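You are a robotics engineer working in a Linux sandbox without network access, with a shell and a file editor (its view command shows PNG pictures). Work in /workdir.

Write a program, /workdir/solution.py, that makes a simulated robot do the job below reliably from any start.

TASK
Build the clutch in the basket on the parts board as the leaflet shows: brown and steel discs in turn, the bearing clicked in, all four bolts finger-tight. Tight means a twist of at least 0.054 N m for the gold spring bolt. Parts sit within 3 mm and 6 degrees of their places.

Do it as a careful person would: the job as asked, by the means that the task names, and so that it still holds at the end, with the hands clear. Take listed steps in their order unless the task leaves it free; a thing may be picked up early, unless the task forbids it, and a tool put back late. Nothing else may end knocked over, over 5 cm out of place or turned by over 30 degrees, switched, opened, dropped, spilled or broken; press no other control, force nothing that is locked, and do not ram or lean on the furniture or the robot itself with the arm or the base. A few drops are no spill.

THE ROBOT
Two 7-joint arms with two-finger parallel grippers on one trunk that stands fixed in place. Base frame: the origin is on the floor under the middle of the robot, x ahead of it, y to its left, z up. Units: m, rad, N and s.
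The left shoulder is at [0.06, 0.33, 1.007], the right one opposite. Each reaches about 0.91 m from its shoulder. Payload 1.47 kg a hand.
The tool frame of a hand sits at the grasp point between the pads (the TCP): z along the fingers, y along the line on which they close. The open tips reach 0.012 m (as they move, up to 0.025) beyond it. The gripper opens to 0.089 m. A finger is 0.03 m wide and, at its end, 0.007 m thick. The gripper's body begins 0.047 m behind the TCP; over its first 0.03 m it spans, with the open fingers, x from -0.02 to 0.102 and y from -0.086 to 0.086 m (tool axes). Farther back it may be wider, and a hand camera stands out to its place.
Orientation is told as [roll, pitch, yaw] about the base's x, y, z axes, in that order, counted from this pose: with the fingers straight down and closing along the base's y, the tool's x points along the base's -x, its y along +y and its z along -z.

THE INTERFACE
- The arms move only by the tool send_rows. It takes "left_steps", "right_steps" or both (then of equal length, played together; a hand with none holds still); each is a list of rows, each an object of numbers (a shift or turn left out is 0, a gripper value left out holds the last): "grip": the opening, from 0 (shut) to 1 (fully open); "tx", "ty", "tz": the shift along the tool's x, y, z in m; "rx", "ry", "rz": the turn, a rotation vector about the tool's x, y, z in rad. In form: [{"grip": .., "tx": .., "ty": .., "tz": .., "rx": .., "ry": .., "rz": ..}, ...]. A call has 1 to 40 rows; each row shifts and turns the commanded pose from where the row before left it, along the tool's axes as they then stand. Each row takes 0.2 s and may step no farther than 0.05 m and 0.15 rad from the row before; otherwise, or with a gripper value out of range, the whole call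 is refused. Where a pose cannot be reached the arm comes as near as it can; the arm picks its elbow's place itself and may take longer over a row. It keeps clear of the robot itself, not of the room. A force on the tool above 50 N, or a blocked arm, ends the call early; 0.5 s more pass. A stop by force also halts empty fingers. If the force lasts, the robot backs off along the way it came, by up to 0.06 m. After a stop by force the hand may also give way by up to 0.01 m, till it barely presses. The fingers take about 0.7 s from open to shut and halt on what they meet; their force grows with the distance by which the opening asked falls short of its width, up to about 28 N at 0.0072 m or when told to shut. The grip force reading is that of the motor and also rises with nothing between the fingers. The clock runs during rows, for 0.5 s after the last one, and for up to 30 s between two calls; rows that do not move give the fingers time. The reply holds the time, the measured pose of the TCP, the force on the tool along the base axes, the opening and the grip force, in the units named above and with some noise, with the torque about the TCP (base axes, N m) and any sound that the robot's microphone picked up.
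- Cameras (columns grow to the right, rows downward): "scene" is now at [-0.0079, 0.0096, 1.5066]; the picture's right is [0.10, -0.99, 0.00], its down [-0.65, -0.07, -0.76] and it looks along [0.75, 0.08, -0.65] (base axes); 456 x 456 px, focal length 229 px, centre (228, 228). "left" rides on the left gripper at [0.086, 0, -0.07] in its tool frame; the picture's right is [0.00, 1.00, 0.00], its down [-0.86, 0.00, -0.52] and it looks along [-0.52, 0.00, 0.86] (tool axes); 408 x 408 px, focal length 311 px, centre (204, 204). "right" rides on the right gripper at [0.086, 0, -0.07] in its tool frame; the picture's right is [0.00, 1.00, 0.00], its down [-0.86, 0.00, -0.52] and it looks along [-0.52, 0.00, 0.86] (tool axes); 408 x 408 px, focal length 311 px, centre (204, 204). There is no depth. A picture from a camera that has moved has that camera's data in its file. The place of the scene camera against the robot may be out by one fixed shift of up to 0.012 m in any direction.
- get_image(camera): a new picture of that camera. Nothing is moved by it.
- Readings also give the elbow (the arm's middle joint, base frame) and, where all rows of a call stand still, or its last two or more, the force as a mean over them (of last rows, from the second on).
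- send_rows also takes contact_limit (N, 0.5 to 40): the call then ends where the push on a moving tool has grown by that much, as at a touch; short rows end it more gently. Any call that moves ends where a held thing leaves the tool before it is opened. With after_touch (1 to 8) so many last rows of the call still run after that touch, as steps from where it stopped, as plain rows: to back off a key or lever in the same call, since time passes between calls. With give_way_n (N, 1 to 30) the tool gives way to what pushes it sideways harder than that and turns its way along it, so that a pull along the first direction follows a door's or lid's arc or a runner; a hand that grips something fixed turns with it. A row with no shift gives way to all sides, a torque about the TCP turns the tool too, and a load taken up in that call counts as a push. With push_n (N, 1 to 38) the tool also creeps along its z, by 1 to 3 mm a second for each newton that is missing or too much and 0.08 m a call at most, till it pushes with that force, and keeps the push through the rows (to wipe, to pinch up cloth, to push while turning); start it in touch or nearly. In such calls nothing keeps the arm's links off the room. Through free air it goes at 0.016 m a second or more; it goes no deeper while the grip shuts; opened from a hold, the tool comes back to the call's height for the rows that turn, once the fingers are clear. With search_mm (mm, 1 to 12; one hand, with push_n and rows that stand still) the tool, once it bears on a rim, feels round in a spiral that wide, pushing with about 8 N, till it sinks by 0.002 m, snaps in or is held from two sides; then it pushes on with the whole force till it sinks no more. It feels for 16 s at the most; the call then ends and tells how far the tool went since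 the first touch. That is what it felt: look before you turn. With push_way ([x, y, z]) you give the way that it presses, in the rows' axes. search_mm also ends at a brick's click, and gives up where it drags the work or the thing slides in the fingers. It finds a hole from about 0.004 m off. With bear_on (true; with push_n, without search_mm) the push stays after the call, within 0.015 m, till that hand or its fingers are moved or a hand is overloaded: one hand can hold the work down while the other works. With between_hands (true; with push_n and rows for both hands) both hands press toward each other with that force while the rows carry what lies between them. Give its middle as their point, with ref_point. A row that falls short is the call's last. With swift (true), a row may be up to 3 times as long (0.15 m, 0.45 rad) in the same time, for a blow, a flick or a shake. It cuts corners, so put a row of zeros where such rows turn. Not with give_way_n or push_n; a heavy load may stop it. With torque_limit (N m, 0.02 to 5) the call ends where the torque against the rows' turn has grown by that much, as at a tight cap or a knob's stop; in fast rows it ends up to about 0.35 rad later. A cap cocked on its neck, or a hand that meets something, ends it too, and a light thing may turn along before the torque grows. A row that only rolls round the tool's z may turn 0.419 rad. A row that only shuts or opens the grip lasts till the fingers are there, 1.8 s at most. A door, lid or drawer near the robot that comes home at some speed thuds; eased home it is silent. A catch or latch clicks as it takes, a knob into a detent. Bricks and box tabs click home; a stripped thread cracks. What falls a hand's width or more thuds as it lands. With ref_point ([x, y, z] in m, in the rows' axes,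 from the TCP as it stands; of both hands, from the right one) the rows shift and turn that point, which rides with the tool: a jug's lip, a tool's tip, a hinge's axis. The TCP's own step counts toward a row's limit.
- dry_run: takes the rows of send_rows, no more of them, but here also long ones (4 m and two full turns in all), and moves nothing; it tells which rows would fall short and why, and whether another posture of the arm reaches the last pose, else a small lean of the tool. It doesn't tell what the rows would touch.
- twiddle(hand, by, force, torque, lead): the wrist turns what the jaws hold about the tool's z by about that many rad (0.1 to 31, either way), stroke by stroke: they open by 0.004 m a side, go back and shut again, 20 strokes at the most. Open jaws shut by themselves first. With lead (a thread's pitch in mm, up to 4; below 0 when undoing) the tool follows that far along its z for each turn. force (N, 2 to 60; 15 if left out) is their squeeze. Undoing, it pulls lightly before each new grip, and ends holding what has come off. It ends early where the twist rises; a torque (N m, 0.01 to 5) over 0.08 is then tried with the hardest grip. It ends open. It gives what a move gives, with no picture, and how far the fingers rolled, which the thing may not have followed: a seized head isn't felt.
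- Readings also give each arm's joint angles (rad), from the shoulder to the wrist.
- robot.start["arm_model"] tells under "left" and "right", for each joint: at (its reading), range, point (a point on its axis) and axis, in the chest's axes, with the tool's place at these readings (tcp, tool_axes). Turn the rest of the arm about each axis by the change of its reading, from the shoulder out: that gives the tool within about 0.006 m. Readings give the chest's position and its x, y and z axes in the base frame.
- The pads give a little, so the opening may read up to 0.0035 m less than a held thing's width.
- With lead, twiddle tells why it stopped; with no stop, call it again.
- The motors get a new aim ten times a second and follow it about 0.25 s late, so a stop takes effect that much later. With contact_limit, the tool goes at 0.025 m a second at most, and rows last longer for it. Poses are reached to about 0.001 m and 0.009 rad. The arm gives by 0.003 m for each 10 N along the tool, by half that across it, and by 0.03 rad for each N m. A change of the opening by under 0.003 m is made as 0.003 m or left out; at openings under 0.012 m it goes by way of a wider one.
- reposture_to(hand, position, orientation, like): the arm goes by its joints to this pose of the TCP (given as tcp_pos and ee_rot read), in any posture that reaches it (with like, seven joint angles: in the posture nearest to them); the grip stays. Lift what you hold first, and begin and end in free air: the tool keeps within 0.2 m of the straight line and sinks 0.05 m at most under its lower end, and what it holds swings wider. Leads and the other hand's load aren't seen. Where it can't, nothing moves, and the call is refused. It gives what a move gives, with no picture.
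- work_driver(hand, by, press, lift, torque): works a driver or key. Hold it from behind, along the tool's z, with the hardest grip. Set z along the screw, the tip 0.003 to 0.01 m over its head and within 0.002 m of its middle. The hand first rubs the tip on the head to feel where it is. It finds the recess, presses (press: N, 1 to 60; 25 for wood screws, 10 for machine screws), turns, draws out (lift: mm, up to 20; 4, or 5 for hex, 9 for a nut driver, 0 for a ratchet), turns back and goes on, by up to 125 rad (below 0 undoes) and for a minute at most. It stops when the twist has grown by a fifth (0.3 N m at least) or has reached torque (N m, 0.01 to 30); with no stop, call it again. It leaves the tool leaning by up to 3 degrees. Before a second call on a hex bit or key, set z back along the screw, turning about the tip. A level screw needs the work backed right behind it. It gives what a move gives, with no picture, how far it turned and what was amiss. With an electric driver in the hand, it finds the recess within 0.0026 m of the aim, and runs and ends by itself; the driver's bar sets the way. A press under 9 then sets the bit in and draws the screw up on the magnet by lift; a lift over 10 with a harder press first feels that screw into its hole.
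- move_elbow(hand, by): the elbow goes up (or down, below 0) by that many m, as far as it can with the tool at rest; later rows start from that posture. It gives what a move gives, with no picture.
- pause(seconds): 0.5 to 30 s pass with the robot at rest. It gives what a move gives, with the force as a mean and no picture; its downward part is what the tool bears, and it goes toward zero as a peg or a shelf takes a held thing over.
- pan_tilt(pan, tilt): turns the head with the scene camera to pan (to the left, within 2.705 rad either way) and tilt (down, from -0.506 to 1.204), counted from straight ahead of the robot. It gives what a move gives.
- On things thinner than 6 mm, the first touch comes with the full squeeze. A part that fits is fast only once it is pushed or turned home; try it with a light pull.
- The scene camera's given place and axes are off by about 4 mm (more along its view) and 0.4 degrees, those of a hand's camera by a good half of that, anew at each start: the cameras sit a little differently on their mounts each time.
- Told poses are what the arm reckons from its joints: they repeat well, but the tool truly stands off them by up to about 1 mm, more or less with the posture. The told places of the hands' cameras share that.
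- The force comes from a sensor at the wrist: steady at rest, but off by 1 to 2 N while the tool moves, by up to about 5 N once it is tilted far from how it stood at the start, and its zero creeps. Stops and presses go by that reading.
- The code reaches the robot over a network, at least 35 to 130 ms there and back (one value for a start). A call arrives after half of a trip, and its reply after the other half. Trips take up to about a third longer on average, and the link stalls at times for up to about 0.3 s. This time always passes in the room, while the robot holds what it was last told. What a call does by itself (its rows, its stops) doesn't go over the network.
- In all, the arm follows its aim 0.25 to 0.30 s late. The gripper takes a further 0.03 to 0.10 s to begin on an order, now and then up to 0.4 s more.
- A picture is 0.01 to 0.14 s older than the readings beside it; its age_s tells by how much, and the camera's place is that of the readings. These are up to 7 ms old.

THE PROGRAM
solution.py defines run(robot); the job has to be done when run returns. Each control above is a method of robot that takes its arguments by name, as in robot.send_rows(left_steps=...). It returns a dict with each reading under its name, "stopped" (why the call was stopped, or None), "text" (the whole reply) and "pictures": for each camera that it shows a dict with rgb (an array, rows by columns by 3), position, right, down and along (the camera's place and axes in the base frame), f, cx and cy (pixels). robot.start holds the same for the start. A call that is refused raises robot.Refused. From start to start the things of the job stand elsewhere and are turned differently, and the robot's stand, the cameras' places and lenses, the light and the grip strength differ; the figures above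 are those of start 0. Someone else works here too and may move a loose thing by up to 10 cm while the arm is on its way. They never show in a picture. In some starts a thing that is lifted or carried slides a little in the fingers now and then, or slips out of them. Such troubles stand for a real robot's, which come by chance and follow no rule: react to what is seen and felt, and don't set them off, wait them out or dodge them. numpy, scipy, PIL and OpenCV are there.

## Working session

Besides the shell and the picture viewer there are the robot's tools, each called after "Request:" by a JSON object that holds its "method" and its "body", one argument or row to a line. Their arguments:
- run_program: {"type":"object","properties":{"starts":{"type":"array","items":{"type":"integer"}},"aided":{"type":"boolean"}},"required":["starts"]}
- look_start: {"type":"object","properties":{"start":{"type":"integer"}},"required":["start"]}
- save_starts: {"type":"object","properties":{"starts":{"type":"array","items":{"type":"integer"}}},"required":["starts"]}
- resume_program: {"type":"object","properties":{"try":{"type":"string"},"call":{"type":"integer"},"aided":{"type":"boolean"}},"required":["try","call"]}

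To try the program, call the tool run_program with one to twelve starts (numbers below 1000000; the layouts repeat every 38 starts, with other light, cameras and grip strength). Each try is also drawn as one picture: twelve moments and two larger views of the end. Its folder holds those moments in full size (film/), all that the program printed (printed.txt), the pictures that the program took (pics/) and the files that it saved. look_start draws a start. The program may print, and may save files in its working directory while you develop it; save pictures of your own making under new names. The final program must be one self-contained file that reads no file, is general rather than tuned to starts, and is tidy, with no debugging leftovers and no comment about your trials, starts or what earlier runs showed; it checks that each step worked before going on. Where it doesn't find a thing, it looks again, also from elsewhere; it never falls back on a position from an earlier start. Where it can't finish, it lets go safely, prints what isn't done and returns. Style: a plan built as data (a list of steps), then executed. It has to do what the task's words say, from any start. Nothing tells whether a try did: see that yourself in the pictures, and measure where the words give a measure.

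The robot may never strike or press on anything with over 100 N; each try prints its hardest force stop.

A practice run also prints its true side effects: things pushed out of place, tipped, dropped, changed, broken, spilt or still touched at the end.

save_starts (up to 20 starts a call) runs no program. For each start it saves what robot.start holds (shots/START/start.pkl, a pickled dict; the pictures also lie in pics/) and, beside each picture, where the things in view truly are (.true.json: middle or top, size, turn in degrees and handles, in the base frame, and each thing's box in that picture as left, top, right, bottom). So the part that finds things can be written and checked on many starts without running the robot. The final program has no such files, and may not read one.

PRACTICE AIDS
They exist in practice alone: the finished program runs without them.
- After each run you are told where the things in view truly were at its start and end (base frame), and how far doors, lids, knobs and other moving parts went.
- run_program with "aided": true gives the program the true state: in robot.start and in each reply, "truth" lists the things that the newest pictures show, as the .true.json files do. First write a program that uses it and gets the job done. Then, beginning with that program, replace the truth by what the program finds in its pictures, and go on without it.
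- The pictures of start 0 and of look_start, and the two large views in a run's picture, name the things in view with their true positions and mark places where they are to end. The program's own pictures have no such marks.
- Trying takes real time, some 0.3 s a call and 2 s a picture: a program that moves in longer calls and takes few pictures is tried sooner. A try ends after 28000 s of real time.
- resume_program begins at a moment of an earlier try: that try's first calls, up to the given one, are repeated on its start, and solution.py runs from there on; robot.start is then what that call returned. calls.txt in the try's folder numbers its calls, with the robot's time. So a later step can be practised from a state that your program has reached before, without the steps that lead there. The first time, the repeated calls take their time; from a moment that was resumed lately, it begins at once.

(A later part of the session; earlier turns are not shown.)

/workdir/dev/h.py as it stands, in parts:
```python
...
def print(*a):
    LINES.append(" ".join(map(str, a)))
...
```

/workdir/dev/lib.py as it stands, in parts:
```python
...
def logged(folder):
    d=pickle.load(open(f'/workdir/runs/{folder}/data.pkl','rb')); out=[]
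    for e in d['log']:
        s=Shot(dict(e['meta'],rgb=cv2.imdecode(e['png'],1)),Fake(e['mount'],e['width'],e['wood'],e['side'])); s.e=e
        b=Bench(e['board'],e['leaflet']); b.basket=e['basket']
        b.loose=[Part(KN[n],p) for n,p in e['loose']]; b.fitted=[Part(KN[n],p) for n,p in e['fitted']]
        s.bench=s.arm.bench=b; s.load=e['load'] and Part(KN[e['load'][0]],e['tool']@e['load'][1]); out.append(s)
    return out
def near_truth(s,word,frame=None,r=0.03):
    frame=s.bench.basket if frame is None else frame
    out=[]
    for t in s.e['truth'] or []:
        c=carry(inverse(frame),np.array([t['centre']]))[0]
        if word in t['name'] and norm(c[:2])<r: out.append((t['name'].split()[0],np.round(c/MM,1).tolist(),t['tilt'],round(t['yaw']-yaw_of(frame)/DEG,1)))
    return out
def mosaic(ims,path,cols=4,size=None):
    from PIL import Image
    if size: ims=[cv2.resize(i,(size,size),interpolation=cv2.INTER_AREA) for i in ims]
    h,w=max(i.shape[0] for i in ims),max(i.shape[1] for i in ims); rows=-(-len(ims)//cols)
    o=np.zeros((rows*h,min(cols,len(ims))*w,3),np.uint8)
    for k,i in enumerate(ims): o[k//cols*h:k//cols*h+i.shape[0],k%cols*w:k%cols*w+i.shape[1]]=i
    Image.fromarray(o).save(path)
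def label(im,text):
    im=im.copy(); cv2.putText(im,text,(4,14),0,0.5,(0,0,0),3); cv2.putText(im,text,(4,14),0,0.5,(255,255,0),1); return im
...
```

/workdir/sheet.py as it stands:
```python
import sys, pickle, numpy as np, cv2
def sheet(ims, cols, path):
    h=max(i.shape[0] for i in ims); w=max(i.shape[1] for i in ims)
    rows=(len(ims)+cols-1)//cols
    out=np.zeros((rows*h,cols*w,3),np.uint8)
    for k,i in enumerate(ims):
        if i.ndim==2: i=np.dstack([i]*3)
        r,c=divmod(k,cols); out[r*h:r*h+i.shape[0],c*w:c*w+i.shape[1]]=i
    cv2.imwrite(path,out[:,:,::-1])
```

```bash
cd /workdir && cat dev/lib.py && cat dev/h.py && ls runs/041_start1942/pics | grep png | sort -n | awk -F_ '$1>310 && $1<400' | tr '\n' ' '
```

```text
import glob, pickle, json, time, sys, os
sys.path.insert(0,'/workdir')
for _f in sorted(glob.glob('/workdir/src/[a-z]_*.py')):
    exec(compile(open(_f).read(), _f, 'exec'))
np.set_printoptions(precision=4, suppress=True, linewidth=200)
from sheet import sheet
Bs=pickle.load(open('/workdir/dev/Bs.pkl','rb'))
def load_start(n): return pickle.load(open(f'/workdir/shots/{n}/start.pkl','rb'))
def datasets(pat='runs/02[234]_start*/data.pkl'):
    for f in sorted(glob.glob('/workdir/'+pat)):
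        n=int(f.split('start')[1].split('/')[0]); d=pickle.load(open(f,'rb')); B=Bs[n%38]
        d['true']=level(B[0],B[1],MAT_HEIGHT,B[2]); d['n']=n
        if d['log']: yield d
def draw(shot,pts_list,sc=3,crop=None):
    im=cv2.resize(np.uint8(shot.rgb),None,fx=sc,fy=sc,interpolation=cv2.INTER_CUBIC)
    for pts,col in pts_list:
        for u,v in (shot.project(pts)+0.5)*sc-0.5:
            cv2.circle(im,(int(u*16),int(v*16)),12,col,-1,cv2.LINE_AA,4)
    return im

KINDS={'red clutch spring':SPRING,'gold spring bolt':BOLT,'black lifter pin':PIN,'blue release bearing':BEARING,'four-cup pressure plate':PLATE}
class Fake:
    def __init__(s,mount,width,wood=WOOD,side='left'): s.mount,s.width,s.wood,s.side=mount,width,wood,side
def cal_shots(d,tags):
    cal=pickle.load(open('/workdir/dev/cal.pkl','rb'))
    for e in d['log']:
        if e['tag'] in tags and (d['n'],e['side']) in cal:
            b,m=cal[d['n'],e['side']]; s=Shot(e['pic'],Fake(m,e['width'])); s.e=e; s.board=level(*b[:3,3],yaw_of(d['true'])); s.off=b[:3,3]-d['true'][:3,3]
            yield s
def wood_of(shots):
    ring=circle(0.115,-0.002,100); ring=ring[ring[:,1]<0.1]
    w=[]
    for s in shots:
        px=s.project(carry(s.board,ring)); w.append(s.sample(cv2.GaussianBlur(s.rgb,None,0.7),px)[s.shows(px)])
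    w=np.vstack(w)+4
    return np.median(np.log(w[:,::2]/w[:,1:2]),0)
def all_shots(d,tags):
    woods={side:wood_of([s for s in cal_shots(d,('calib',)) if s.e['side']==side]) for side in ('left','right')}
    out=list(cal_shots(d,tags))
    for s in out: s.arm.wood=woods[s.e['side']]
    return out

KN={k.name:k for k in (BROWN,STEEL,PLATE,BEARING,SPRING,BOLT,PIN)}
def logged(folder):
    d=pickle.load(open(f'/workdir/runs/{folder}/data.pkl','rb')); out=[]
    for e in d['log']:
        s=Shot(dict(e['meta'],rgb=cv2.imdecode(e['png'],1)),Fake(e['mount'],e['width'],e['wood'],e['side'])); s.e=e
        b=Bench(e['board'],e['leaflet']); b.basket=e['basket']
        b.loose=[Part(KN[n],p) for n,p in e['loose']]; b.fitted=[Part(KN[n],p) for n,p in e['fitted']]
        s.bench=s.arm.bench=b; s.load=e['load'] and Part(KN[e['load'][0]],e['tool']@e['load'][1]); out.append(s)
    return out
def near_truth(s,word,frame=None,r=0.03):
    frame=s.bench.basket if frame is None else frame
    out=[]
    for t in s.e['truth'] or []:
        c=carry(inverse(frame),np.array([t['centre']]))[0]
        if word in t['name'] and norm(c[:2])<r: out.append((t['name'].split()[0],np.round(c/MM,1).tolist(),t['tilt'],round(t['yaw']-yaw_of(frame)/DEG,1)))
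    return out
def mosaic(ims,path,cols=4,size=None):
    from PIL import Image
    if size: ims=[cv2.resize(i,(size,size),interpolation=cv2.INTER_AREA) for i in ims]
    h,w=max(i.shape[0] for i in ims),max(i.shape[1] for i in ims); rows=-(-len(ims)//cols)
    o=np.zeros((rows*h,min(cols,len(ims))*w,3),np.uint8)
    for k,i in enumerate(ims): o[k//cols*h:k//cols*h+i.shape[0],k%cols*w:k%cols*w+i.shape[1]]=i
    Image.fromarray(o).save(path)
def label(im,text):
    im=im.copy(); cv2.putText(im,text,(4,14),0,0.5,(0,0,0),3); cv2.putText(im,text,(4,14),0,0.5,(255,255,0),1); return im
def offline(folder,shot):
    d=pickle.load(open(f'/workdir/runs/{folder}/data.pkl','rb')); r=pickle.loads(list(d['states'].values())[-1])['readings']
    w=Fitter.__new__(Fitter); w.bench=shot.bench; w.arms=[]
    for side in 'left','right':
        a=Arm.__new__(Arm); a.side=side; a.aim=shot.e['tool']; a.bench=w.bench; a.chain=Chain(r['arm_model'][side],pose(r['chest position'],np.array(r['chest axes']).T)); w.arms.append(a)
    return w


# ---- development harness
import pickle, time, traceback, base64, inspect as _inspect
LOG = []; STATE = dict(step="", calls=0); TRUTH = {}
np.set_printoptions(precision=2, suppress=True, linewidth=200)
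_print = print; LINES = []
def print(*a):
    LINES.append(" ".join(map(str, a)))
def _note(reply):
    tr = reply.get("truth") if hasattr(reply, "get") else None
    if tr is not None:
        TRUTH["now"] = tr["things"] if isinstance(tr, dict) else tr
class Counted:
    def __init__(self, robot): self._r = robot; self.start = robot.start; self.Refused = robot.Refused
    def __getattr__(self, name):
        def f(**kw):
            STATE["calls"] += 1
            r = getattr(self._r, name)(**kw); _note(r)
            if "heard" in r.get("text", "") or (r.get("stopped") and "as much as was asked" not in r["stopped"]):
                t = r["text"]; print("   !", STATE["calls"], name, (r.get("stopped") or "")[:60], t[t.find("heard"):][:50].replace("\n", " ") if "heard" in t else "")
            return r
        return f
_shoot = Arm.shoot
def shoot(self):
    aim = self.aim; s = _shoot(self); lag = (self.tool - aim)[:3, 3]
    if "truth" in self.robot.start or TRUTH: self.call("pause", seconds=0.5)
    meta = dict(position=s.told[:3, 3], along=s.told[:3, 2], down=s.told[:3, 1], f=s.focal, cx=s.centre[0] + 0.5, cy=s.centre[1] + 0.5); pic = dict(rgb=s.rgb)
    b = self.bench
    LOG.append(dict(tag=_inspect.stack()[1].function + "<" + _inspect.stack()[2].function, step=STATE["step"], side=self.side, meta=meta, call=STATE["calls"],
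                    png=cv2.imencode(".png", np.uint8(pic["rgb"]))[1], width=self.width, tool=self.tool, mount=self.mount, wood=self.wood,
                    lag=lag, truth=TRUTH.get("now"), board=b.board, basket=b.basket, leaflet=b.leaflet,
                    loose=[(p.kind.name, p.pose) for p in b.loose], fitted=[(p.kind.name, p.pose) for p in b.fitted],
                    load=self.load and (self.load.kind.name, self.load.pose)))
    return s
Arm.shoot = shoot
_next = Planner.next_move
def next_move(self, goal, slack):
    m = _next(self, goal, slack)
    if not m: return m
    t = lambda w: 180.4 - tilt_of(w @ m.grip.tool) / DEG
    if m.settled is not None or m.end is None or abs(m.grip.lean) > 0.3 or tilt_of(self.part.pose) > 0.1:
        print("   move %s tilt %d: %s lean %d w%d tools %d/%d -> %s" % (self.kind.name, tilt_of(self.part.pose) / DEG + .5, m.arm.side, round(m.grip.lean / DEG), m.grip.width / MM, t(m.start), t(m.start if m.end is None else m.end),
          "ROUGH" if m.end is None else "seat" if m.settled is None else round(tilt_of(m.end) / DEG)))
    return m
Planner.next_move = next_move
_feel = Arm.feel
def feel(self, goal, force=3.0):
    r = _feel(self, goal, force)
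    lvl = lambda w: (w[2, 3] - self.bench.basket[2, 3]) / MM
    STATE["feel"] = STATE.get("feel", "") + (" %s%.1f" % ("T" if r else "-", lvl(self.tool @ self.load.pose) if self.load else lvl(self.tool) - tip_reach(self.width) / MM))
    return r
Arm.feel = feel
_grip = Arm.grip
def grip(self, width):
    r = _grip(self, width)
    if width == 0 or 0.08 < width < 0.081: STATE["feel"] = STATE.get("feel", "") + " g%.1f" % (r / MM)
    return r
Arm.grip = grip
def _where(b, w):
    c = inverse(b.board) @ w; t = tilt_of(c) / DEG
    return "%s t%d" % (np.round(c[:3, 3] / MM).astype(int).tolist(), min(t, 180 - t) + 0.5)
def _true(b, kind, w):
    T = [(norm(np.array(t["centre"]) - w[:3, 3]), t) for t in TRUTH.get("now") or [] if kind.name.split()[0] in t["name"] and kind.name.split()[1] in t["name"]]
    if not T: return ""
    d, t = min(T, key=lambda x: x[0]); return "err %.1f true t%d" % (d / MM, min(t["tilt"], 180 - t["tilt"]))
_search = Worker.search_ring
def search_disc(self, disc):
    n = len(LOG); _search(self, disc); w = disc.pose
    print("   found %s %s after %d shots (from #%d)" % (disc.kind.name, _where(self.bench, w), len(LOG) - n, n), _true(self.bench, disc.kind, w @ shift(z=disc.kind.length / 2)))
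Worker.search_ring = search_disc
_disc_move = Planner.disc_move
def disc_move(self):
    m = _disc_move(self)
    if not m or _inspect.stack()[1].function == 'disc_slide': return m
    tool = m.start @ m.grip.tool; c = inverse(self.bench.board) @ m.start
    if not (abs(c[1, 3] - RACK_Y) < 1e-4 or (abs(c[2, 3] - WALL_TOP) < 0.002 and norm(c[:2, 3]) < 0.009)):
        print("   take %s: %s %s tool t%d cost %.1f z%.1f" % (_where(self.bench, m.start), m.arm.side, "HOLD" if m.grip.width > 0.05 else "EDGE" if m.grip.width > 0.006 else "pinch", 180.5 - tilt_of(tool) / DEG, m.grip.cost, m.grip.tool[2, 3] / MM))
    return m
Planner.disc_move = disc_move
_slide = Planner.disc_slide
def disc_slide(self):
    v = _slide(self); print('   slide', None if v is None else np.round(self.bench.board[:3, :3].T @ v / MM)); return v
Planner.disc_slide = disc_slide
_safe = Fitter.make_safe
def make_safe(self):
    import sys
    if not isinstance(sys.exc_info()[1], (Setback, type(None))): print("   CRASH", traceback.format_exc()[-700:])
    _safe(self)
Fitter.make_safe = make_safe
def summary(f, step):
    out = []
    for t in TRUTH.get("now") or []:
        c = carry(inverse(f.bench.basket), np.array([t["centre"]]))[0]
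        if step.kind and step.kind.name.split()[0][:5] in t["name"] and norm(c[:2] - step.seat[:2]) < 0.015:
            out.append((c[2], "%s t%d y%d" % (np.round((c - step.seat) / MM - step.kind.length / 2 / MM * Z, 1), t["tilt"], t["yaw"])))
    return max(out)[1] if out else ""
def snapshot(f):
    b = f.bench
    return pickle.dumps(dict(calls=STATE["calls"], board=b.board, basket=b.basket, leaflet=b.leaflet, loose=[(p.kind.name, p.pose, p.known) for p in b.loose], fitted=[(p.kind.name, p.pose) for p in b.fitted],
        arms=[(a.mount, a.wood, a.heard, a in f.arms, a is f.active) for a in f.both], readings={k: f.readings[k] for k in ("arm_model", "chest position", "chest axes")}))
def restore(robot, blob):
    s = pickle.loads(base64.b64decode(blob)); K = {k.name: k for k in (BROWN, STEEL, PLATE, BEARING, SPRING, BOLT, PIN)}
    robot.start = {**s["readings"], **robot.start}; STATE["calls"] = s["calls"]
    f = Fitter(robot); b = f.bench
    b.board, b.basket, b.leaflet = s["board"], s["basket"], s["leaflet"]
    b.loose = [Part(K[n], p, [], *k) for n, p, *k in s["loose"]]; b.fitted = [Part(K[n], p) for n, p in s["fitted"]]
    for a, (a.mount, a.wood, a.heard, ok, act) in zip(f.both, s["arms"]):
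        if ok: f.arms.append(a)
        if act: f.active = a
    return f
RESUME = None; FIRST = 0; LAST = 99; SKIP = ()
def run(robot):
    robot = Counted(robot); states = {}
    f = restore(robot, RESUME) if RESUME else Fitter(robot)
    try:
        for n, step in list(enumerate(PLAN))[FIRST:LAST + 1]:
            if any(s in step.name for s in SKIP): continue
            STATE["step"] = step.name; STATE["feel"] = ""; states[n] = snapshot(f)
            ok = attempt(f, step)
            print(n, step.name, "" if ok else "FAILED", "c%d t%d" % (STATE["calls"], f.readings["clock"]), STATE["feel"][:130], "|", summary(f, step))
            if not ok: break
        else:
            states[n + 1] = snapshot(f)
            f.stand_clear()
    except Exception:
        print(traceback.format_exc()[-900:])
    finally:
        pickle.dump(dict(log=LOG, states=states), open("data.pkl", "wb"))
        open("log.txt", "w").write("\n".join(LINES) + "\n"); _print(LINES[-1][-150:])
325_left.png 330_left.png 344_left.png 353_left.png 359_left.png 374_left.png 379_left.png 383_left.png 389_left.png 395_left.png 
```

```bash
cd /workdir && cat src/f_rings.py
```

```text
# --------------------------------------------------------------------------- finding discs and the plate by their rims

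RING_OUTLINE = np.vstack([arc(radius, 0, 0, spacing=2.5 * MM) for radius in (DISC_OUTSIDE, DISC_INSIDE + 0.5 * MM)])


class EdgeWays:
    """The edges in a picture's layers, sorted by the direction in which they run, without those of known rings."""

    COUNT = 12

    def __init__(self, shot, layers, rings):
        self.shot, free = shot, shot.free.copy()
        cv2.polylines(free, [np.int32(np.round(shot.project(ring))) for ring in rings], True, 0, 3)
        slopes = [np.atleast_3d(cv2.Sobel(layers, -1, *axis)) for axis in ((1, 0), (0, 1))]
        edges = free * (cv2.Canny(*[np.int16(500 * slope) for slope in slopes], 60, 100, L2gradient=True) > 0)
        across = np.angle(((slopes[0] + 1j * slopes[1]) ** 2).sum(-1)) / 2
        ways = [np.float32(edges * ramp(np.abs(wrapped(across - k * np.pi / self.COUNT, np.pi)), 26 * DEG, 12 * DEG))
                for k in range(self.COUNT)]
        self.fine, self.coarse = (np.array([self.above_clutter(cv2.dilate(way, np.ones((size, size)))) for way in ways]) for size in (3, 5))

    @staticmethod
    def above_clutter(way):
        return way - cv2.GaussianBlur(way, None, 9)

    def way_of(self, normals):
        return np.round(np.arctan2(normals[..., 1], normals[..., 0]) / np.pi * self.COUNT).astype(int) % self.COUNT

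    def support(self, poses, ways):
        """For each pose of a ring, the share of its outline that lies on edges, and how open it looks."""
        pixels, ahead = (self.shot.project(carry(poses, RING_OUTLINE[:, :3] + by * RING_OUTLINE[:, 3:6])) for by in (0, MM))
        columns, rows = np.moveaxis(np.round(pixels).astype(int).clip(0, ways.shape[1] - 1), -1, 0)
        found = ways[self.way_of((ahead - pixels)[..., ::-1] * (-1, 1)), rows, columns]
        return found.mean(1), np.abs(self.shot.facing(poses))

    def guesses(self, nearest, farthest, count=6):
        """Poses of a disc's middle plane that would make it show as one of the picture's ellipses."""
        shot, size = self.shot, len(self.coarse[0]) // 2
        halves = [np.pad(np.int16(100 * way[::2, ::2]), 50) for way in self.coarse]
        shapes, scores, choices = [], np.zeros((size, size), np.int16), np.zeros((size, size), int)
        for distance, squash in itertools.product(np.geomspace(nearest, farthest, 12), np.linspace(1, 0.4, 11)):
            for turn in np.linspace(0, np.pi, round(1 + 45 * (1 - squash)), endpoint=False):
                outline = placed(RING_OUTLINE[::3], spin(Z, turn) @ spin(X, np.arccos(squash)))
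                cells = np.round(50 + outline[:, :2] * shot.focal / distance / 2).astype(int)
                score = np.zeros_like(scores)
                for way, (column, row) in zip(self.way_of(outline[:, 4:2:-1] * (-1, 1)), cells):
                    score += halves[way][row:row + size, column:column + size]
                choices[score > scores] = len(shapes)
                scores = np.maximum(score, scores)
                shapes.append((distance, np.arccos(squash), turn))
        for _ in range(count):
            row, column = np.unravel_index(scores.argmax(), scores.shape)
            cv2.circle(scores, (int(column), int(row)), 4, 0, -1)
            (distance, slant, turn), ray = shapes[choices[row, column]], shot.ray((2 * column, 2 * row))
            facing = aligned(shot.eye + ray * distance / (ray @ shot.camera[:3, 2]) ** 2, ray, shot.camera[:3, 1])
            yield from (facing @ spin(Z, turn) @ spin(X, side * slant) for side in (-1, 1))


def are_apart(ring, other):
    return norm((ring - other)[:3, 3]) > 8 * MM or abs(ring[:3, 2] @ other[:3, 2]) < np.cos(7 * DEG)


def brown_layer(shot):
    """The picture's brown, with the gaps between a disc's linings closed."""
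    brown = cv2.morphologyEx(np.float32(colour_map(shot, BROWN)), cv2.MORPH_CLOSE, cv2.getStructuringElement(cv2.MORPH_ELLIPSE, (7, 7)))
    return cv2.GaussianBlur(0.2 * cv2.dilate(brown, np.ones((3, 3))), None, 1.5)


def find_rings(shots, kind, near, bench, guesses=()):
    """Poses of the middle planes of what may be the rim of a disc or the plate near a point, the likeliest first."""
    discs = [part.pose for part in bench.assembly() + bench.loose if part.kind.hole and part.known]
    known = [carry(disc, circle(radius, count=48)) for disc in discs for radius in (DISC_INSIDE, DISC_OUTSIDE)]
    known += [carry(bench.basket, circle(radius, top, 48)) for radius, top in
              ((HUB_INSIDE, HUB_TOP), (HUB_OUTSIDE, HUB_TOP), (WALL_INSIDE, WALL_TOP), (WALL_OUTSIDE, WALL_TOP))]
    views = [EdgeWays(shot, shot.layers * np.float32([1, 1.5, 1.5]), known) for shot in shots]
    views += [EdgeWays(shot, brown_layer(shot), known) for shot in shots if kind is BROWN]
    random = np.random.default_rng(0)

    def likelihood(poses, views, fine=False):
        supports, openness = np.stack([view.support(poses, view.fine if fine else view.coarse) for view in views], 1)
        sunk = carry(poses, RING_OUTLINE[:, :3])[..., 2].min(1) < bench.board[2, 3] + TABLE_TOP - 12 * MM
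        return (supports * openness).sum(0) / np.maximum(openness.sum(0), 0.3 * len(views)) - 0.2 * sunk

    def climb(where, views, spreads):
        for spread in spreads:
            changes = random.normal(size=(150, 2, 3)) * spread * np.arange(150)[:, None, None] ** 0.5 / 10
            turns = np.tile(np.eye(4), (150, 1, 1))
            turns[:, :3, :3] = Rotation.from_rotvec(changes[:, 1] * DEG).as_matrix()
            poses = moved(where @ turns, changes[:, 0] * MM)
            where = poses[likelihood(poses, views, spread < 1.5).argmax()]
        return where

    starts = list(guesses)
    for view in views:
        distance = norm(near - view.shot.eye)
        for where in view.guesses(max(distance - 0.09, 0.19), distance + 0.08):
            where = climb(where, [view], (5, 3))
            slid = np.array([moved(where, unit(where[:3, 3] - view.shot.eye) * by) for by in ticks(20 * MM, 2 * MM)])
            starts.append(slid[likelihood(slid, views).argmax()])
    poses = np.array([climb(where, views, (4, 4, 3, 2, 1, 1)) for where in starts])
    rings, plates = [], [part.middle for part in bench.loose if part.kind is PLATE and kind.hole][:1]
    for where, rating in sorted(zip(poses, likelihood(poses, views, True)), key=lambda ring: -ring[1]):
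        if (rating > 0.13 and all(are_apart(where, other) for other in rings + discs * (kind is not PLATE))
                and all(norm(where[:3, 3] - plate) > 20 * MM for plate in plates)):
            rings.append(where)
    return rings


def fit_disc_edges(shots, disc, room, play, reaches=(4, 3, 2, 1.5)):
    """A disc's pose, from near the one that it has, and the share of its edges that the pictures show there."""
    faces = [disc.kind.length * (shot.facing(disc.pose) > 0) for shot in shots]
    sightings = [Sighting(shot, disc_outline(disc.kind, face), disc.pose, room, shot.layers) for shot, face in zip(shots, faces)]
    return fit_edges(sightings, disc.pose, play, reaches)[:2]


def disc_on_ring(shots, kind, ring, room):
    """The pose of a disc whose middle plane is about ring; None if close pictures don't show one there."""
    upward = ring[:3, 2] * np.copysign(1, ring[2, 2])
    where = along_axis(ring[:3, 3], upward, kind) @ spin(Z, 22.5 * DEG)
    for reaches in (8, 6, 4), (4, 3, 2):
        where, _ = fit_disc_edges(shots, Part(STEEL, where), room, (5, 5, 5, 5, 5, 0), reaches)
    turns = ticks(21 * DEG * (kind is BROWN), 3 * DEG)
    where, share = max((fit_disc_edges(shots, Part(kind, where @ spin(Z, turn)), room, (2, 2, 2, 2, 2, 2 * (kind is BROWN)), (2, 1.5))
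                        for turn in turns), key=lambda fit: fit[1])
    if tilt_of(where) < 45 * DEG:
        gap = room.gap(carry(where, circle(DISC_OUTSIDE - 2 * MM, count=96))).min()
        where = moved(where, -gap * Z) if abs(gap) < 2.5 * MM else where
    brown = max(brownness(shot, kind, where, room) for shot in shots) > 0.2
    return where if share > 0.4 and brown == (kind is BROWN) else None


def fit_plate_edges(shots, where, play=(3, 3, 2, 1, 1, 5)):
    """The plate's pose, from near the given one; None if the pictures don't show it there."""
    where, share, _ = fit_edges(sightings_of(shots, PLATE_OUTLINE, where, None), where, play, (5, 3, 2, 1.5))
    return where if share > 0.42 else None


def plate_on_ring(shots, ring):
    """The pose of the plate, boss up, whose rim is about ring; None if close pictures don't show it there."""
    face, fits = aligned(ring[:3, 3], ring[:3, 2] * np.copysign(1, ring[2, 2]), ring[:3, 1]), []
    for about_x, about_y, up in itertools.product((0, -11, 11), (0, -11, 11), (0, -7, 7)):
        where = face @ nudge(np.array([0, 0, up, about_x, about_y, 0])) @ shift(z=-PLATE_FACE)
        sightings = sightings_of(shots, PLATE_RIMS, where, None)
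        fits.append(fit_edges(sightings, scan(sightings, where, 12 * MM, cell=1.5 * MM), (5, 5, 5, 5, 5, 0), (6, 4, 2)))
    where = max(fits, key=lambda fit: fit[1])[0]
    where = scan(sightings_of(shots, PLATE_OUTLINE, where, None), where, 3 * MM, 45 * DEG, 1.5 * MM, 27 * MM)
    return fit_plate_edges(shots, where, (3, 3, 3, 3, 3, 5))


def brownness(shot, kind, where, room):
    """How much of a disc's upper face, as far as it would be in view at this pose, looks brown."""
    face = np.vstack([arc(radius * MM, kind.length, 0) for radius in (48.5, 50, 51.5)])
    pixels, _ = Sighting(shot, face, where, room).strokes(where)
    return shot.sample(colour_map(shot, BROWN), pixels).sum() / (len(pixels) + 1)
```

```bash
cd /workdir && cat > dev/s1.py <<'EOF'
from lib import *
S=[s for s in logged('041_start1942') if 320<s.e['call']<400]
ims=[]
for s in S:
    print(s.e['call'],s.e['tag'],near_truth(s,'brown',r=0.2)[-4:])
    ims.append(label(np.uint8(s.rgb),str(s.e['call'])+s.e['tag']))
mosaic(ims[-6:],'v/a.png',3)
EOF
cd dev && python3 s1.py 2>&1 | tail -20; ls /workdir/dev/v /workdir/v 2>/dev/null | head -5
```

```text
336 look<search_ring [('brown', [-0.4, 0.7, 30.1], 0, np.float64(44.9)), ('brown', [-0.4, -0.3, 26.1], 0, np.float64(179.9)), ('brown', [-0.4, -0.3, 21.1], 0, np.float64(179.9))]
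340 look<search_ring [('brown', [-0.4, 0.7, 30.1], 0, np.float64(44.9)), ('brown', [-0.4, -0.3, 26.1], 0, np.float64(179.9)), ('brown', [-0.4, -0.3, 21.1], 0, np.float64(179.9))]
345 look<search_ring [('brown', [-0.4, 0.7, 30.1], 0, np.float64(44.9)), ('brown', [-0.4, -0.3, 26.1], 0, np.float64(179.9)), ('brown', [-0.4, -0.3, 21.1], 0, np.float64(179.9))]
351 look<search_ring [('brown', [-0.4, 0.7, 30.1], 0, np.float64(44.9)), ('brown', [-0.4, -0.3, 26.1], 0, np.float64(179.9)), ('brown', [-0.4, -0.3, 21.1], 0, np.float64(179.9))]
357 take_disc<fit_disc [('brown', [-0.4, 0.7, 30.1], 0, np.float64(44.9)), ('brown', [-0.4, -0.3, 26.1], 0, np.float64(179.9)), ('brown', [-0.4, -0.3, 21.1], 0, np.float64(179.9))]
370 lay_disc<fit_disc [('brown', [-0.4, -0.3, 105.1], 22, np.float64(7.9)), ('brown', [-0.4, 0.7, 30.1], 0, np.float64(44.9)), ('brown', [-0.4, -0.3, 26.1], 0, np.float64(179.9)), ('brown', [-0.4, -0.3, 21.1], 0, np.float64(179.9))]
380 hover_over<disc_in_basket [('brown', [-3.0, 3.8, 45.7], 10, np.float64(5.9)), ('brown', [-0.0, -0.2, 30.7], 0, np.float64(44.9)), ('brown', [-0.0, -1.2, 26.7], 0, np.float64(179.9)), ('brown', [-0.0, -1.2, 21.7], 0, np.float64(179.9))]
385 look<search_ring [('brown', [-3.5, 4.9, 45.0], 10, np.float64(5.9)), ('brown', [-0.5, 0.9, 30.0], 0, np.float64(44.9)), ('brown', [-0.5, -0.1, 26.0], 0, np.float64(179.9)), ('brown', [-0.5, -0.1, 21.0], 0, np.float64(179.9))]
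389 look<search_ring [('brown', [-3.5, 4.9, 45.0], 10, np.float64(5.9)), ('brown', [-0.5, 0.9, 30.0], 0, np.float64(44.9)), ('brown', [-0.5, -0.1, 26.0], 0, np.float64(179.9)), ('brown', [-0.5, -0.1, 21.0], 0, np.float64(179.9))]
397 look<search_ring [('brown', [-3.5, 4.9, 45.0], 10, np.float64(5.9)), ('brown', [-0.5, 0.9, 30.0], 0, np.float64(44.9)), ('brown', [-0.5, -0.1, 26.0], 0, np.float64(179.9)), ('brown', [-0.5, -0.1, 21.0], 0, np.float64(179.9))]
Traceback (most recent call last):
  File "/workdir/dev/s1.py", line 7, in <module>
    mosaic(ims[-6:],'v/a.png',3)
    ~~~~~~^^^^^^^^^^^^^^^^^^^^^^
  File "/workdir/dev/lib.py", line 65, in mosaic
    Image.fromarray(o).save(path)
    ~~~~~~~~~~~~~~~~~~~~~~~^^^^^^
FileNotFoundError: [Errno 2] No such file or directory: 'v/a.png'
/workdir/v:
a.png
b.png
b3.png
c.png
```

```bash
cd /workdir && cat > dev/s1.py <<'EOF'
from lib import *
S=[s for s in logged('041_start1942') if 350<s.e['call']<390]
ims=[]
for s in S:
    ims.append(label(np.uint8(s.rgb),str(s.e['call'])+s.e['tag']))
mosaic(ims[-6:],'/workdir/v/a.png',3)
EOF
python3 dev/s1.py 2>&1 | tail -20
```

```text
(no output)
```

View /workdir/v/a.png

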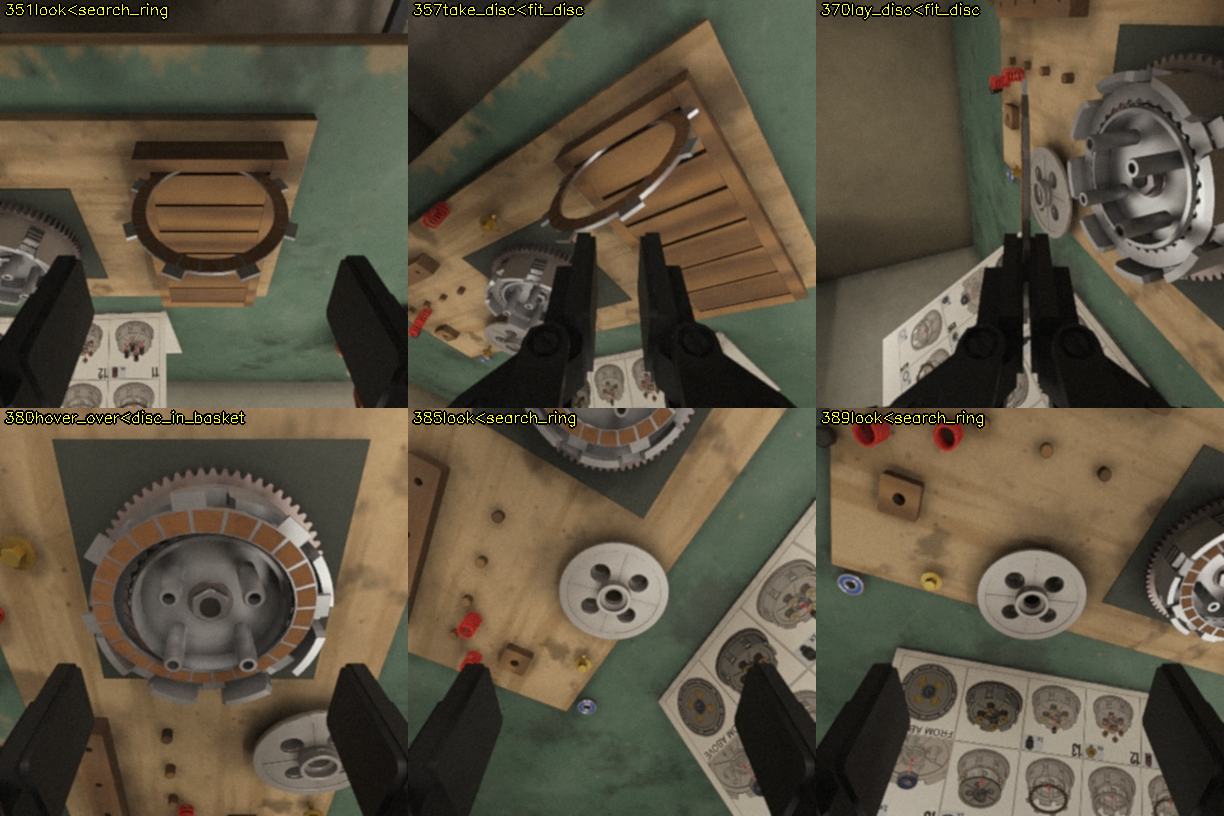

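```bash
cd /workdir && cat src/e_edges.py | head -150; grep -n "def disc_outline" -A22 src/*.py; grep -n "def face_pinch" -A12 src/*.py
```

```text
# --------------------------------------------------------------------------- fitting edges
# An outline is an array of short strokes: a point, the direction of the edge through it, and
# whether the left side, seen from above, is the brighter (1), the darker (-1) or either (0).

def arc(radius, z, polarity, centre=(0, 0, 0), start=0.0, sweep=2 * np.pi, spacing=2.5 * MM):
    count = max(int(radius * sweep / spacing), 12 if sweep > 6 else 2)
    angles = start + sweep * (np.arange(count) + 0.5) / count
    return np.column_stack([heading(angles) * radius + centre + z * Z, heading(angles + np.pi / 2), [polarity] * count])


def polygon(corners, polarity, spacing=5 * MM):
    sides = np.roll(corners, -1, 0) - corners
    ends = np.cumsum(norm(sides))
    runs = np.arange(spacing / 2, ends[-1], spacing)
    side = np.searchsorted(ends, runs)
    ways = unit(sides[side])
    return np.column_stack([np.array(corners)[side] + sides[side] - ways * (ends[side] - runs)[:, None], ways, [polarity] * len(runs)])


def rectangle(xs, ys, z, polarity, spacing=5 * MM):
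    return polygon([(xs[i], ys[j], z) for i, j in ((0, 0), (1, 0), (1, 1), (0, 1))], polarity, spacing)


def placed(outline, where):
    return np.column_stack([carry(where, outline[:, :3]), outline[:, 3:6] @ where[:3, :3].T, outline[:, 6]])


def wall_top(angle):
    """The top face of the piece of the basket's wall that follows the slot at this angle."""
    edge = np.arcsin(SLOT_HALF / WALL_INSIDE) + DEG
    sides = [arc(radius, WALL_TOP, polarity, start=angle + edge, sweep=45 * DEG - 2 * edge)
             for radius, polarity in ((WALL_OUTSIDE, 1), (WALL_INSIDE, -1))]
    ends = [[*(radius * heading(slot) + side * SLOT_HALF * heading(slot + np.pi / 2) + WALL_TOP * Z), *heading(slot), side]
            for slot, side in ((angle, 1), (angle + 45 * DEG, -1)) for radius in (56.7 * MM, 58.3 * MM)]
    return np.vstack(sides + ends)


MAT_OUTLINE = rectangle((-MAT_HALF, MAT_HALF), (-MAT_HALF, MAT_HALF), 0, -1)
LEAFLET_OUTLINE = polygon([(share * LEAFLET_DEPTH / 2, side * LEAFLET_HALF, share * LEAFLET_HEIGHT)
                           for side, share in ((1, 0), (-1, 0), (-1, 1), (1, 1))], 1, 3 * MM)
LEAFLET_OUTLINE = LEAFLET_OUTLINE[LEAFLET_OUTLINE[:, 2] < 0.12]
BASKET_OUTLINE = np.vstack([wall_top(angle) for angle in np.arange(8) * 45 * DEG]
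                           + [arc(radius, POST_TOP, polarity, post) for post in POSTS
                              for radius, polarity in ((POST_HOLE, -1), (POST_RADIUS, 1))])
BASKET_RIM = np.vstack([arc(WALL_OUTSIDE, WALL_TOP, 1, spacing=4 * MM), arc(WALL_INSIDE, WALL_TOP, -1, spacing=4 * MM)])
PLATE_RIMS = np.vstack([arc(PLATE.radius, PLATE_FACE + MM, 0, spacing=4 * MM), arc(BOSS_RADIUS, PLATE.length, 1, spacing=1.5 * MM),
                        arc(BEARING.radius, PLATE.length, -1, spacing=1.5 * MM)])
PLATE_OUTLINE = np.vstack([PLATE_RIMS] + [arc(CUP_RADIUS, PLATE_FACE, -1, post, spacing=1.5 * MM) for post in POSTS])
BEARING_RINGS = np.vstack([arc(radius * MM, 0, 0, spacing=1.5 * MM) for radius in (5, 7.2, 11)])


def disc_outline(kind, face):
    """The edges of a disc's face at this height; a brown disc's tabs lie along and across its axes."""
    rings = [arc(DISC_OUTSIDE, face, 0), arc(DISC_INSIDE, face, 0)]
    tab = rectangle((DISC_OUTSIDE + MM, kind.radius), (-TAB_HALF, TAB_HALF), face, 0, 1.5 * MM)
    tab = tab[tab[:, 0] > DISC_OUTSIDE + 1.5 * MM]
    return np.vstack(rings + [placed(tab, spin(Z, angle)) for angle in np.arange(8) * 45 * DEG if kind is BROWN])


class Sighting:
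    """The strokes of an outline that one picture can show.

    Edges are sought in the picture's brightness, or in the given layers: the first of these has
    to step as the strokes' polarity says, the others may step either way.
    """

    def __init__(self, shot, outline, where, room, layers=None):
        points = carry(where, outline[:, :3])
        sight = points[:, None] + unit(shot.eye - points)[:, None] * np.arange(2, 90, 2)[:, None] * MM
        clear = room.gap(sight).min(1) > -0.7 * MM if room else True
        self.shot, self.outline = shot, outline[shot.shows(shot.project(points)) & clear]
        self.layers = shot.layers[..., :1] if layers is None else layers

    def strokes(self, where, camera=None):
        """The strokes' pixels, and the normals that point to their left sides."""
        points = carry(where, self.outline[:, :3])
        pixels = self.shot.project(points, camera)
        ahead = self.shot.project(points + MM * self.outline[:, 3:6] @ where[..., :3, :3].swapaxes(-1, -2), camera)
        return pixels, unit(ahead - pixels + 1e-9)[..., ::-1] * (1, -1)

    def steps(self, pixels, normals):
        """How strong an edge of the right sort lies at each of these pixels."""
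        step = self.shot.sample(self.layers, pixels + 0.8 * normals) - self.shot.sample(self.layers, pixels - 0.8 * normals)
        first = np.where(self.outline[:, 6], step[..., 0] * self.outline[:, 6], np.abs(step[..., 0]))
        return np.maximum(0, first + norm(step[..., 1:]))

    def merit(self, pixels, normals):
        return np.sqrt(np.minimum(self.steps(pixels, normals), 0.6)).sum(-1)

    def match(self, where, camera, reach):
        """For each stroke the nearby edge: its pixel, its normal and a weight."""
        pixels, normals = self.strokes(where, camera)
        offsets = np.arange(-reach - 0.5, reach + 0.6, 0.5)[:, None]
        steps = self.steps(pixels + offsets[..., None] * normals, normals)
        peaks = (steps[1:-1] >= steps[:-2]) & (steps[1:-1] > steps[2:])
        best = (peaks * np.sqrt(steps[1:-1]) * np.exp(-0.7 * (offsets[1:-1] / reach) ** 2)).argmax(0)
        before, peak, after = np.take_along_axis(steps, best + np.arange(3)[:, None], 0)
        offset = offsets[1 + best, 0] + 0.25 * (before - after) / np.minimum(before + after - 2 * peak, -1e-6)
        weight = peaks.any(0) * np.clip(peak / 0.1 - 0.2, 0, 1)
        return pixels + np.clip(offset, -reach, reach)[:, None] * normals, normals, weight


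def sightings_of(shots, outline, where, room):
    return [Sighting(shot, outline, where, room) for shot in shots]


def nudge(change):
    """A small change of pose: shifts in mm, then turns in degrees."""
    return pose(change[:3] * MM) @ spin(change[3:] * DEG)


def scan(sightings, where, span, swing=0.0, cell=1.0 * MM, lever=50 * MM):
    """The pose, within a shift of span and a turn of swing, whose outline lies on the most edges."""
    shifts = np.array([shift(x, y) for x in ticks(span, cell) for y in ticks(span, cell)])
    best = 0.0, where
    for angle in ticks(swing, cell / lever):
        poses = where @ shifts @ spin(Z, angle)
        score = sum((sighting.merit(*sighting.strokes(poses)) for sighting in sightings), np.zeros(1))
        if score.max() > best[0]:
            best = score.max(), poses[score.argmax()]
    return best[1]


def fit_edges(sightings, where, play, reaches=(3, 2, 1.5), mount_play=(0,) * 6):
    """Moves a thing till its outline lies on the pictures' edges.

    play tells how far each of the pose's six freedoms may be off (mm and degrees); mount_play
    tells the same of the camera on its mount. Returns the pose, the share of the strokes that
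    lie on an edge, and the change of the mount.
    """
    plays = np.array([*play, *mount_play], float)
    freedoms = np.eye(12)[plays > 0]
    stiffness = 4 / plays[plays > 0] ** 2

    def unpack(values):
        return where @ nudge((values @ freedoms)[:6]), nudge((values @ freedoms)[6:])

    def misses(values):
        thing, mount = unpack(values)
        return np.concatenate([((s.shot.project(carry(thing, s.outline[:, :3]), s.shot.camera @ mount) - pixels) * normals).sum(1)
                               for s, (pixels, normals, _) in zip(sightings, matches)])

    values = np.zeros(len(freedoms))
    if sum(len(sighting.outline) for sighting in sightings) < 10:
        return where, 0.0, np.eye(4)
    for reach in reaches:
        thing, mount = unpack(values)
        matches = [sighting.match(thing, sighting.shot.camera @ mount, reach) for sighting in sightings]
src/e_edges.py:54:def disc_outline(kind, face):
src/e_edges.py-55-    """The edges of a disc's face at this height; a brown disc's tabs lie along and across its axes."""
src/e_edges.py-56-    rings = [arc(DISC_OUTSIDE, face, 0), arc(DISC_INSIDE, face, 0)]
src/e_edges.py-57-    tab = rectangle((DISC_OUTSIDE + MM, kind.radius), (-TAB_HALF, TAB_HALF), face, 0, 1.5 * MM)
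src/e_edges.py-58-    tab = tab[tab[:, 0] > DISC_OUTSIDE + 1.5 * MM]
src/e_edges.py-59-    return np.vstack(rings + [placed(tab, spin(Z, angle)) for angle in np.arange(8) * 45 * DEG if kind is BROWN])
src/e_edges.py-60-
src/e_edges.py-61-
src/e_edges.py-62-class Sighting:
src/e_edges.py-63-    """The strokes of an outline that one picture can show.
src/e_edges.py-64-
src/e_edges.py-65-    Edges are sought in the picture's brightness, or in the given layers: the first of these has
src/e_edges.py-66-    to step as the strokes' polarity says, the others may step either way.
src/e_edges.py-67-    """
src/e_edges.py-68-
src/e_edges.py-69-    def __init__(self, shot, outline, where, room, layers=None):
src/e_edges.py-70-        points = carry(where, outline[:, :3])
src/e_edges.py-71-        sight = points[:, None] + unit(shot.eye - points)[:, None] * np.arange(2, 90, 2)[:, None] * MM
src/e_edges.py-72-        clear = room.gap(sight).min(1) > -0.7 * MM if room else True
src/e_edges.py-73-        self.shot, self.outline = shot, outline[shot.shows(shot.project(points)) & clear]
src/e_edges.py-74-        self.layers = shot.layers[..., :1] if layers is None else layers
src/e_edges.py-75-
src/e_edges.py-76-    def strokes(self, where, camera=None):
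src/g_grips.py:50:def face_pinch(kind, azimuth=0.0, lean=0.0, side=1):
src/g_grips.py-51-    """The tool's pose in a disc's frame, with the pads on the faces of its rim."""
src/g_grips.py-52-    rim = spin(Z, azimuth) @ shift(DISC_OUTSIDE - DISC_BITE, 0, kind.length / 2)
src/g_grips.py-53-    return rim @ spin(Y, lean) @ aligned(tip_reach(kind.length) * X, -X, side * Z)
src/g_grips.py-54-
src/g_grips.py-55-
src/g_grips.py-56-def disc_grips(disc, on_basket):
src/g_grips.py-57-    """The ways to take a disc: by its faces near its top, across the width of its ring, or from inside."""
src/g_grips.py-58-    kind, uphill = disc.kind, np.arctan2(disc.pose[2, 1], disc.pose[2, 0])
src/g_grips.py-59-    grips = [Grip(face_pinch(kind, azimuth, lean, side), kind.length, kind.opening,
src/g_grips.py-60-                  cost=40 * abs(lean) + 10 * wrapped(azimuth - uphill) ** 2)
src/g_grips.py-61-             for azimuth, lean, side in itertools.product(np.arange(22.5, 360, 45) * DEG, ticks(17.5, 2.5) * DEG, (-1, 1))]
src/g_grips.py-62-    inner = np.sqrt(DISC_INSIDE ** 2 - PAD_HALF ** 2)
```

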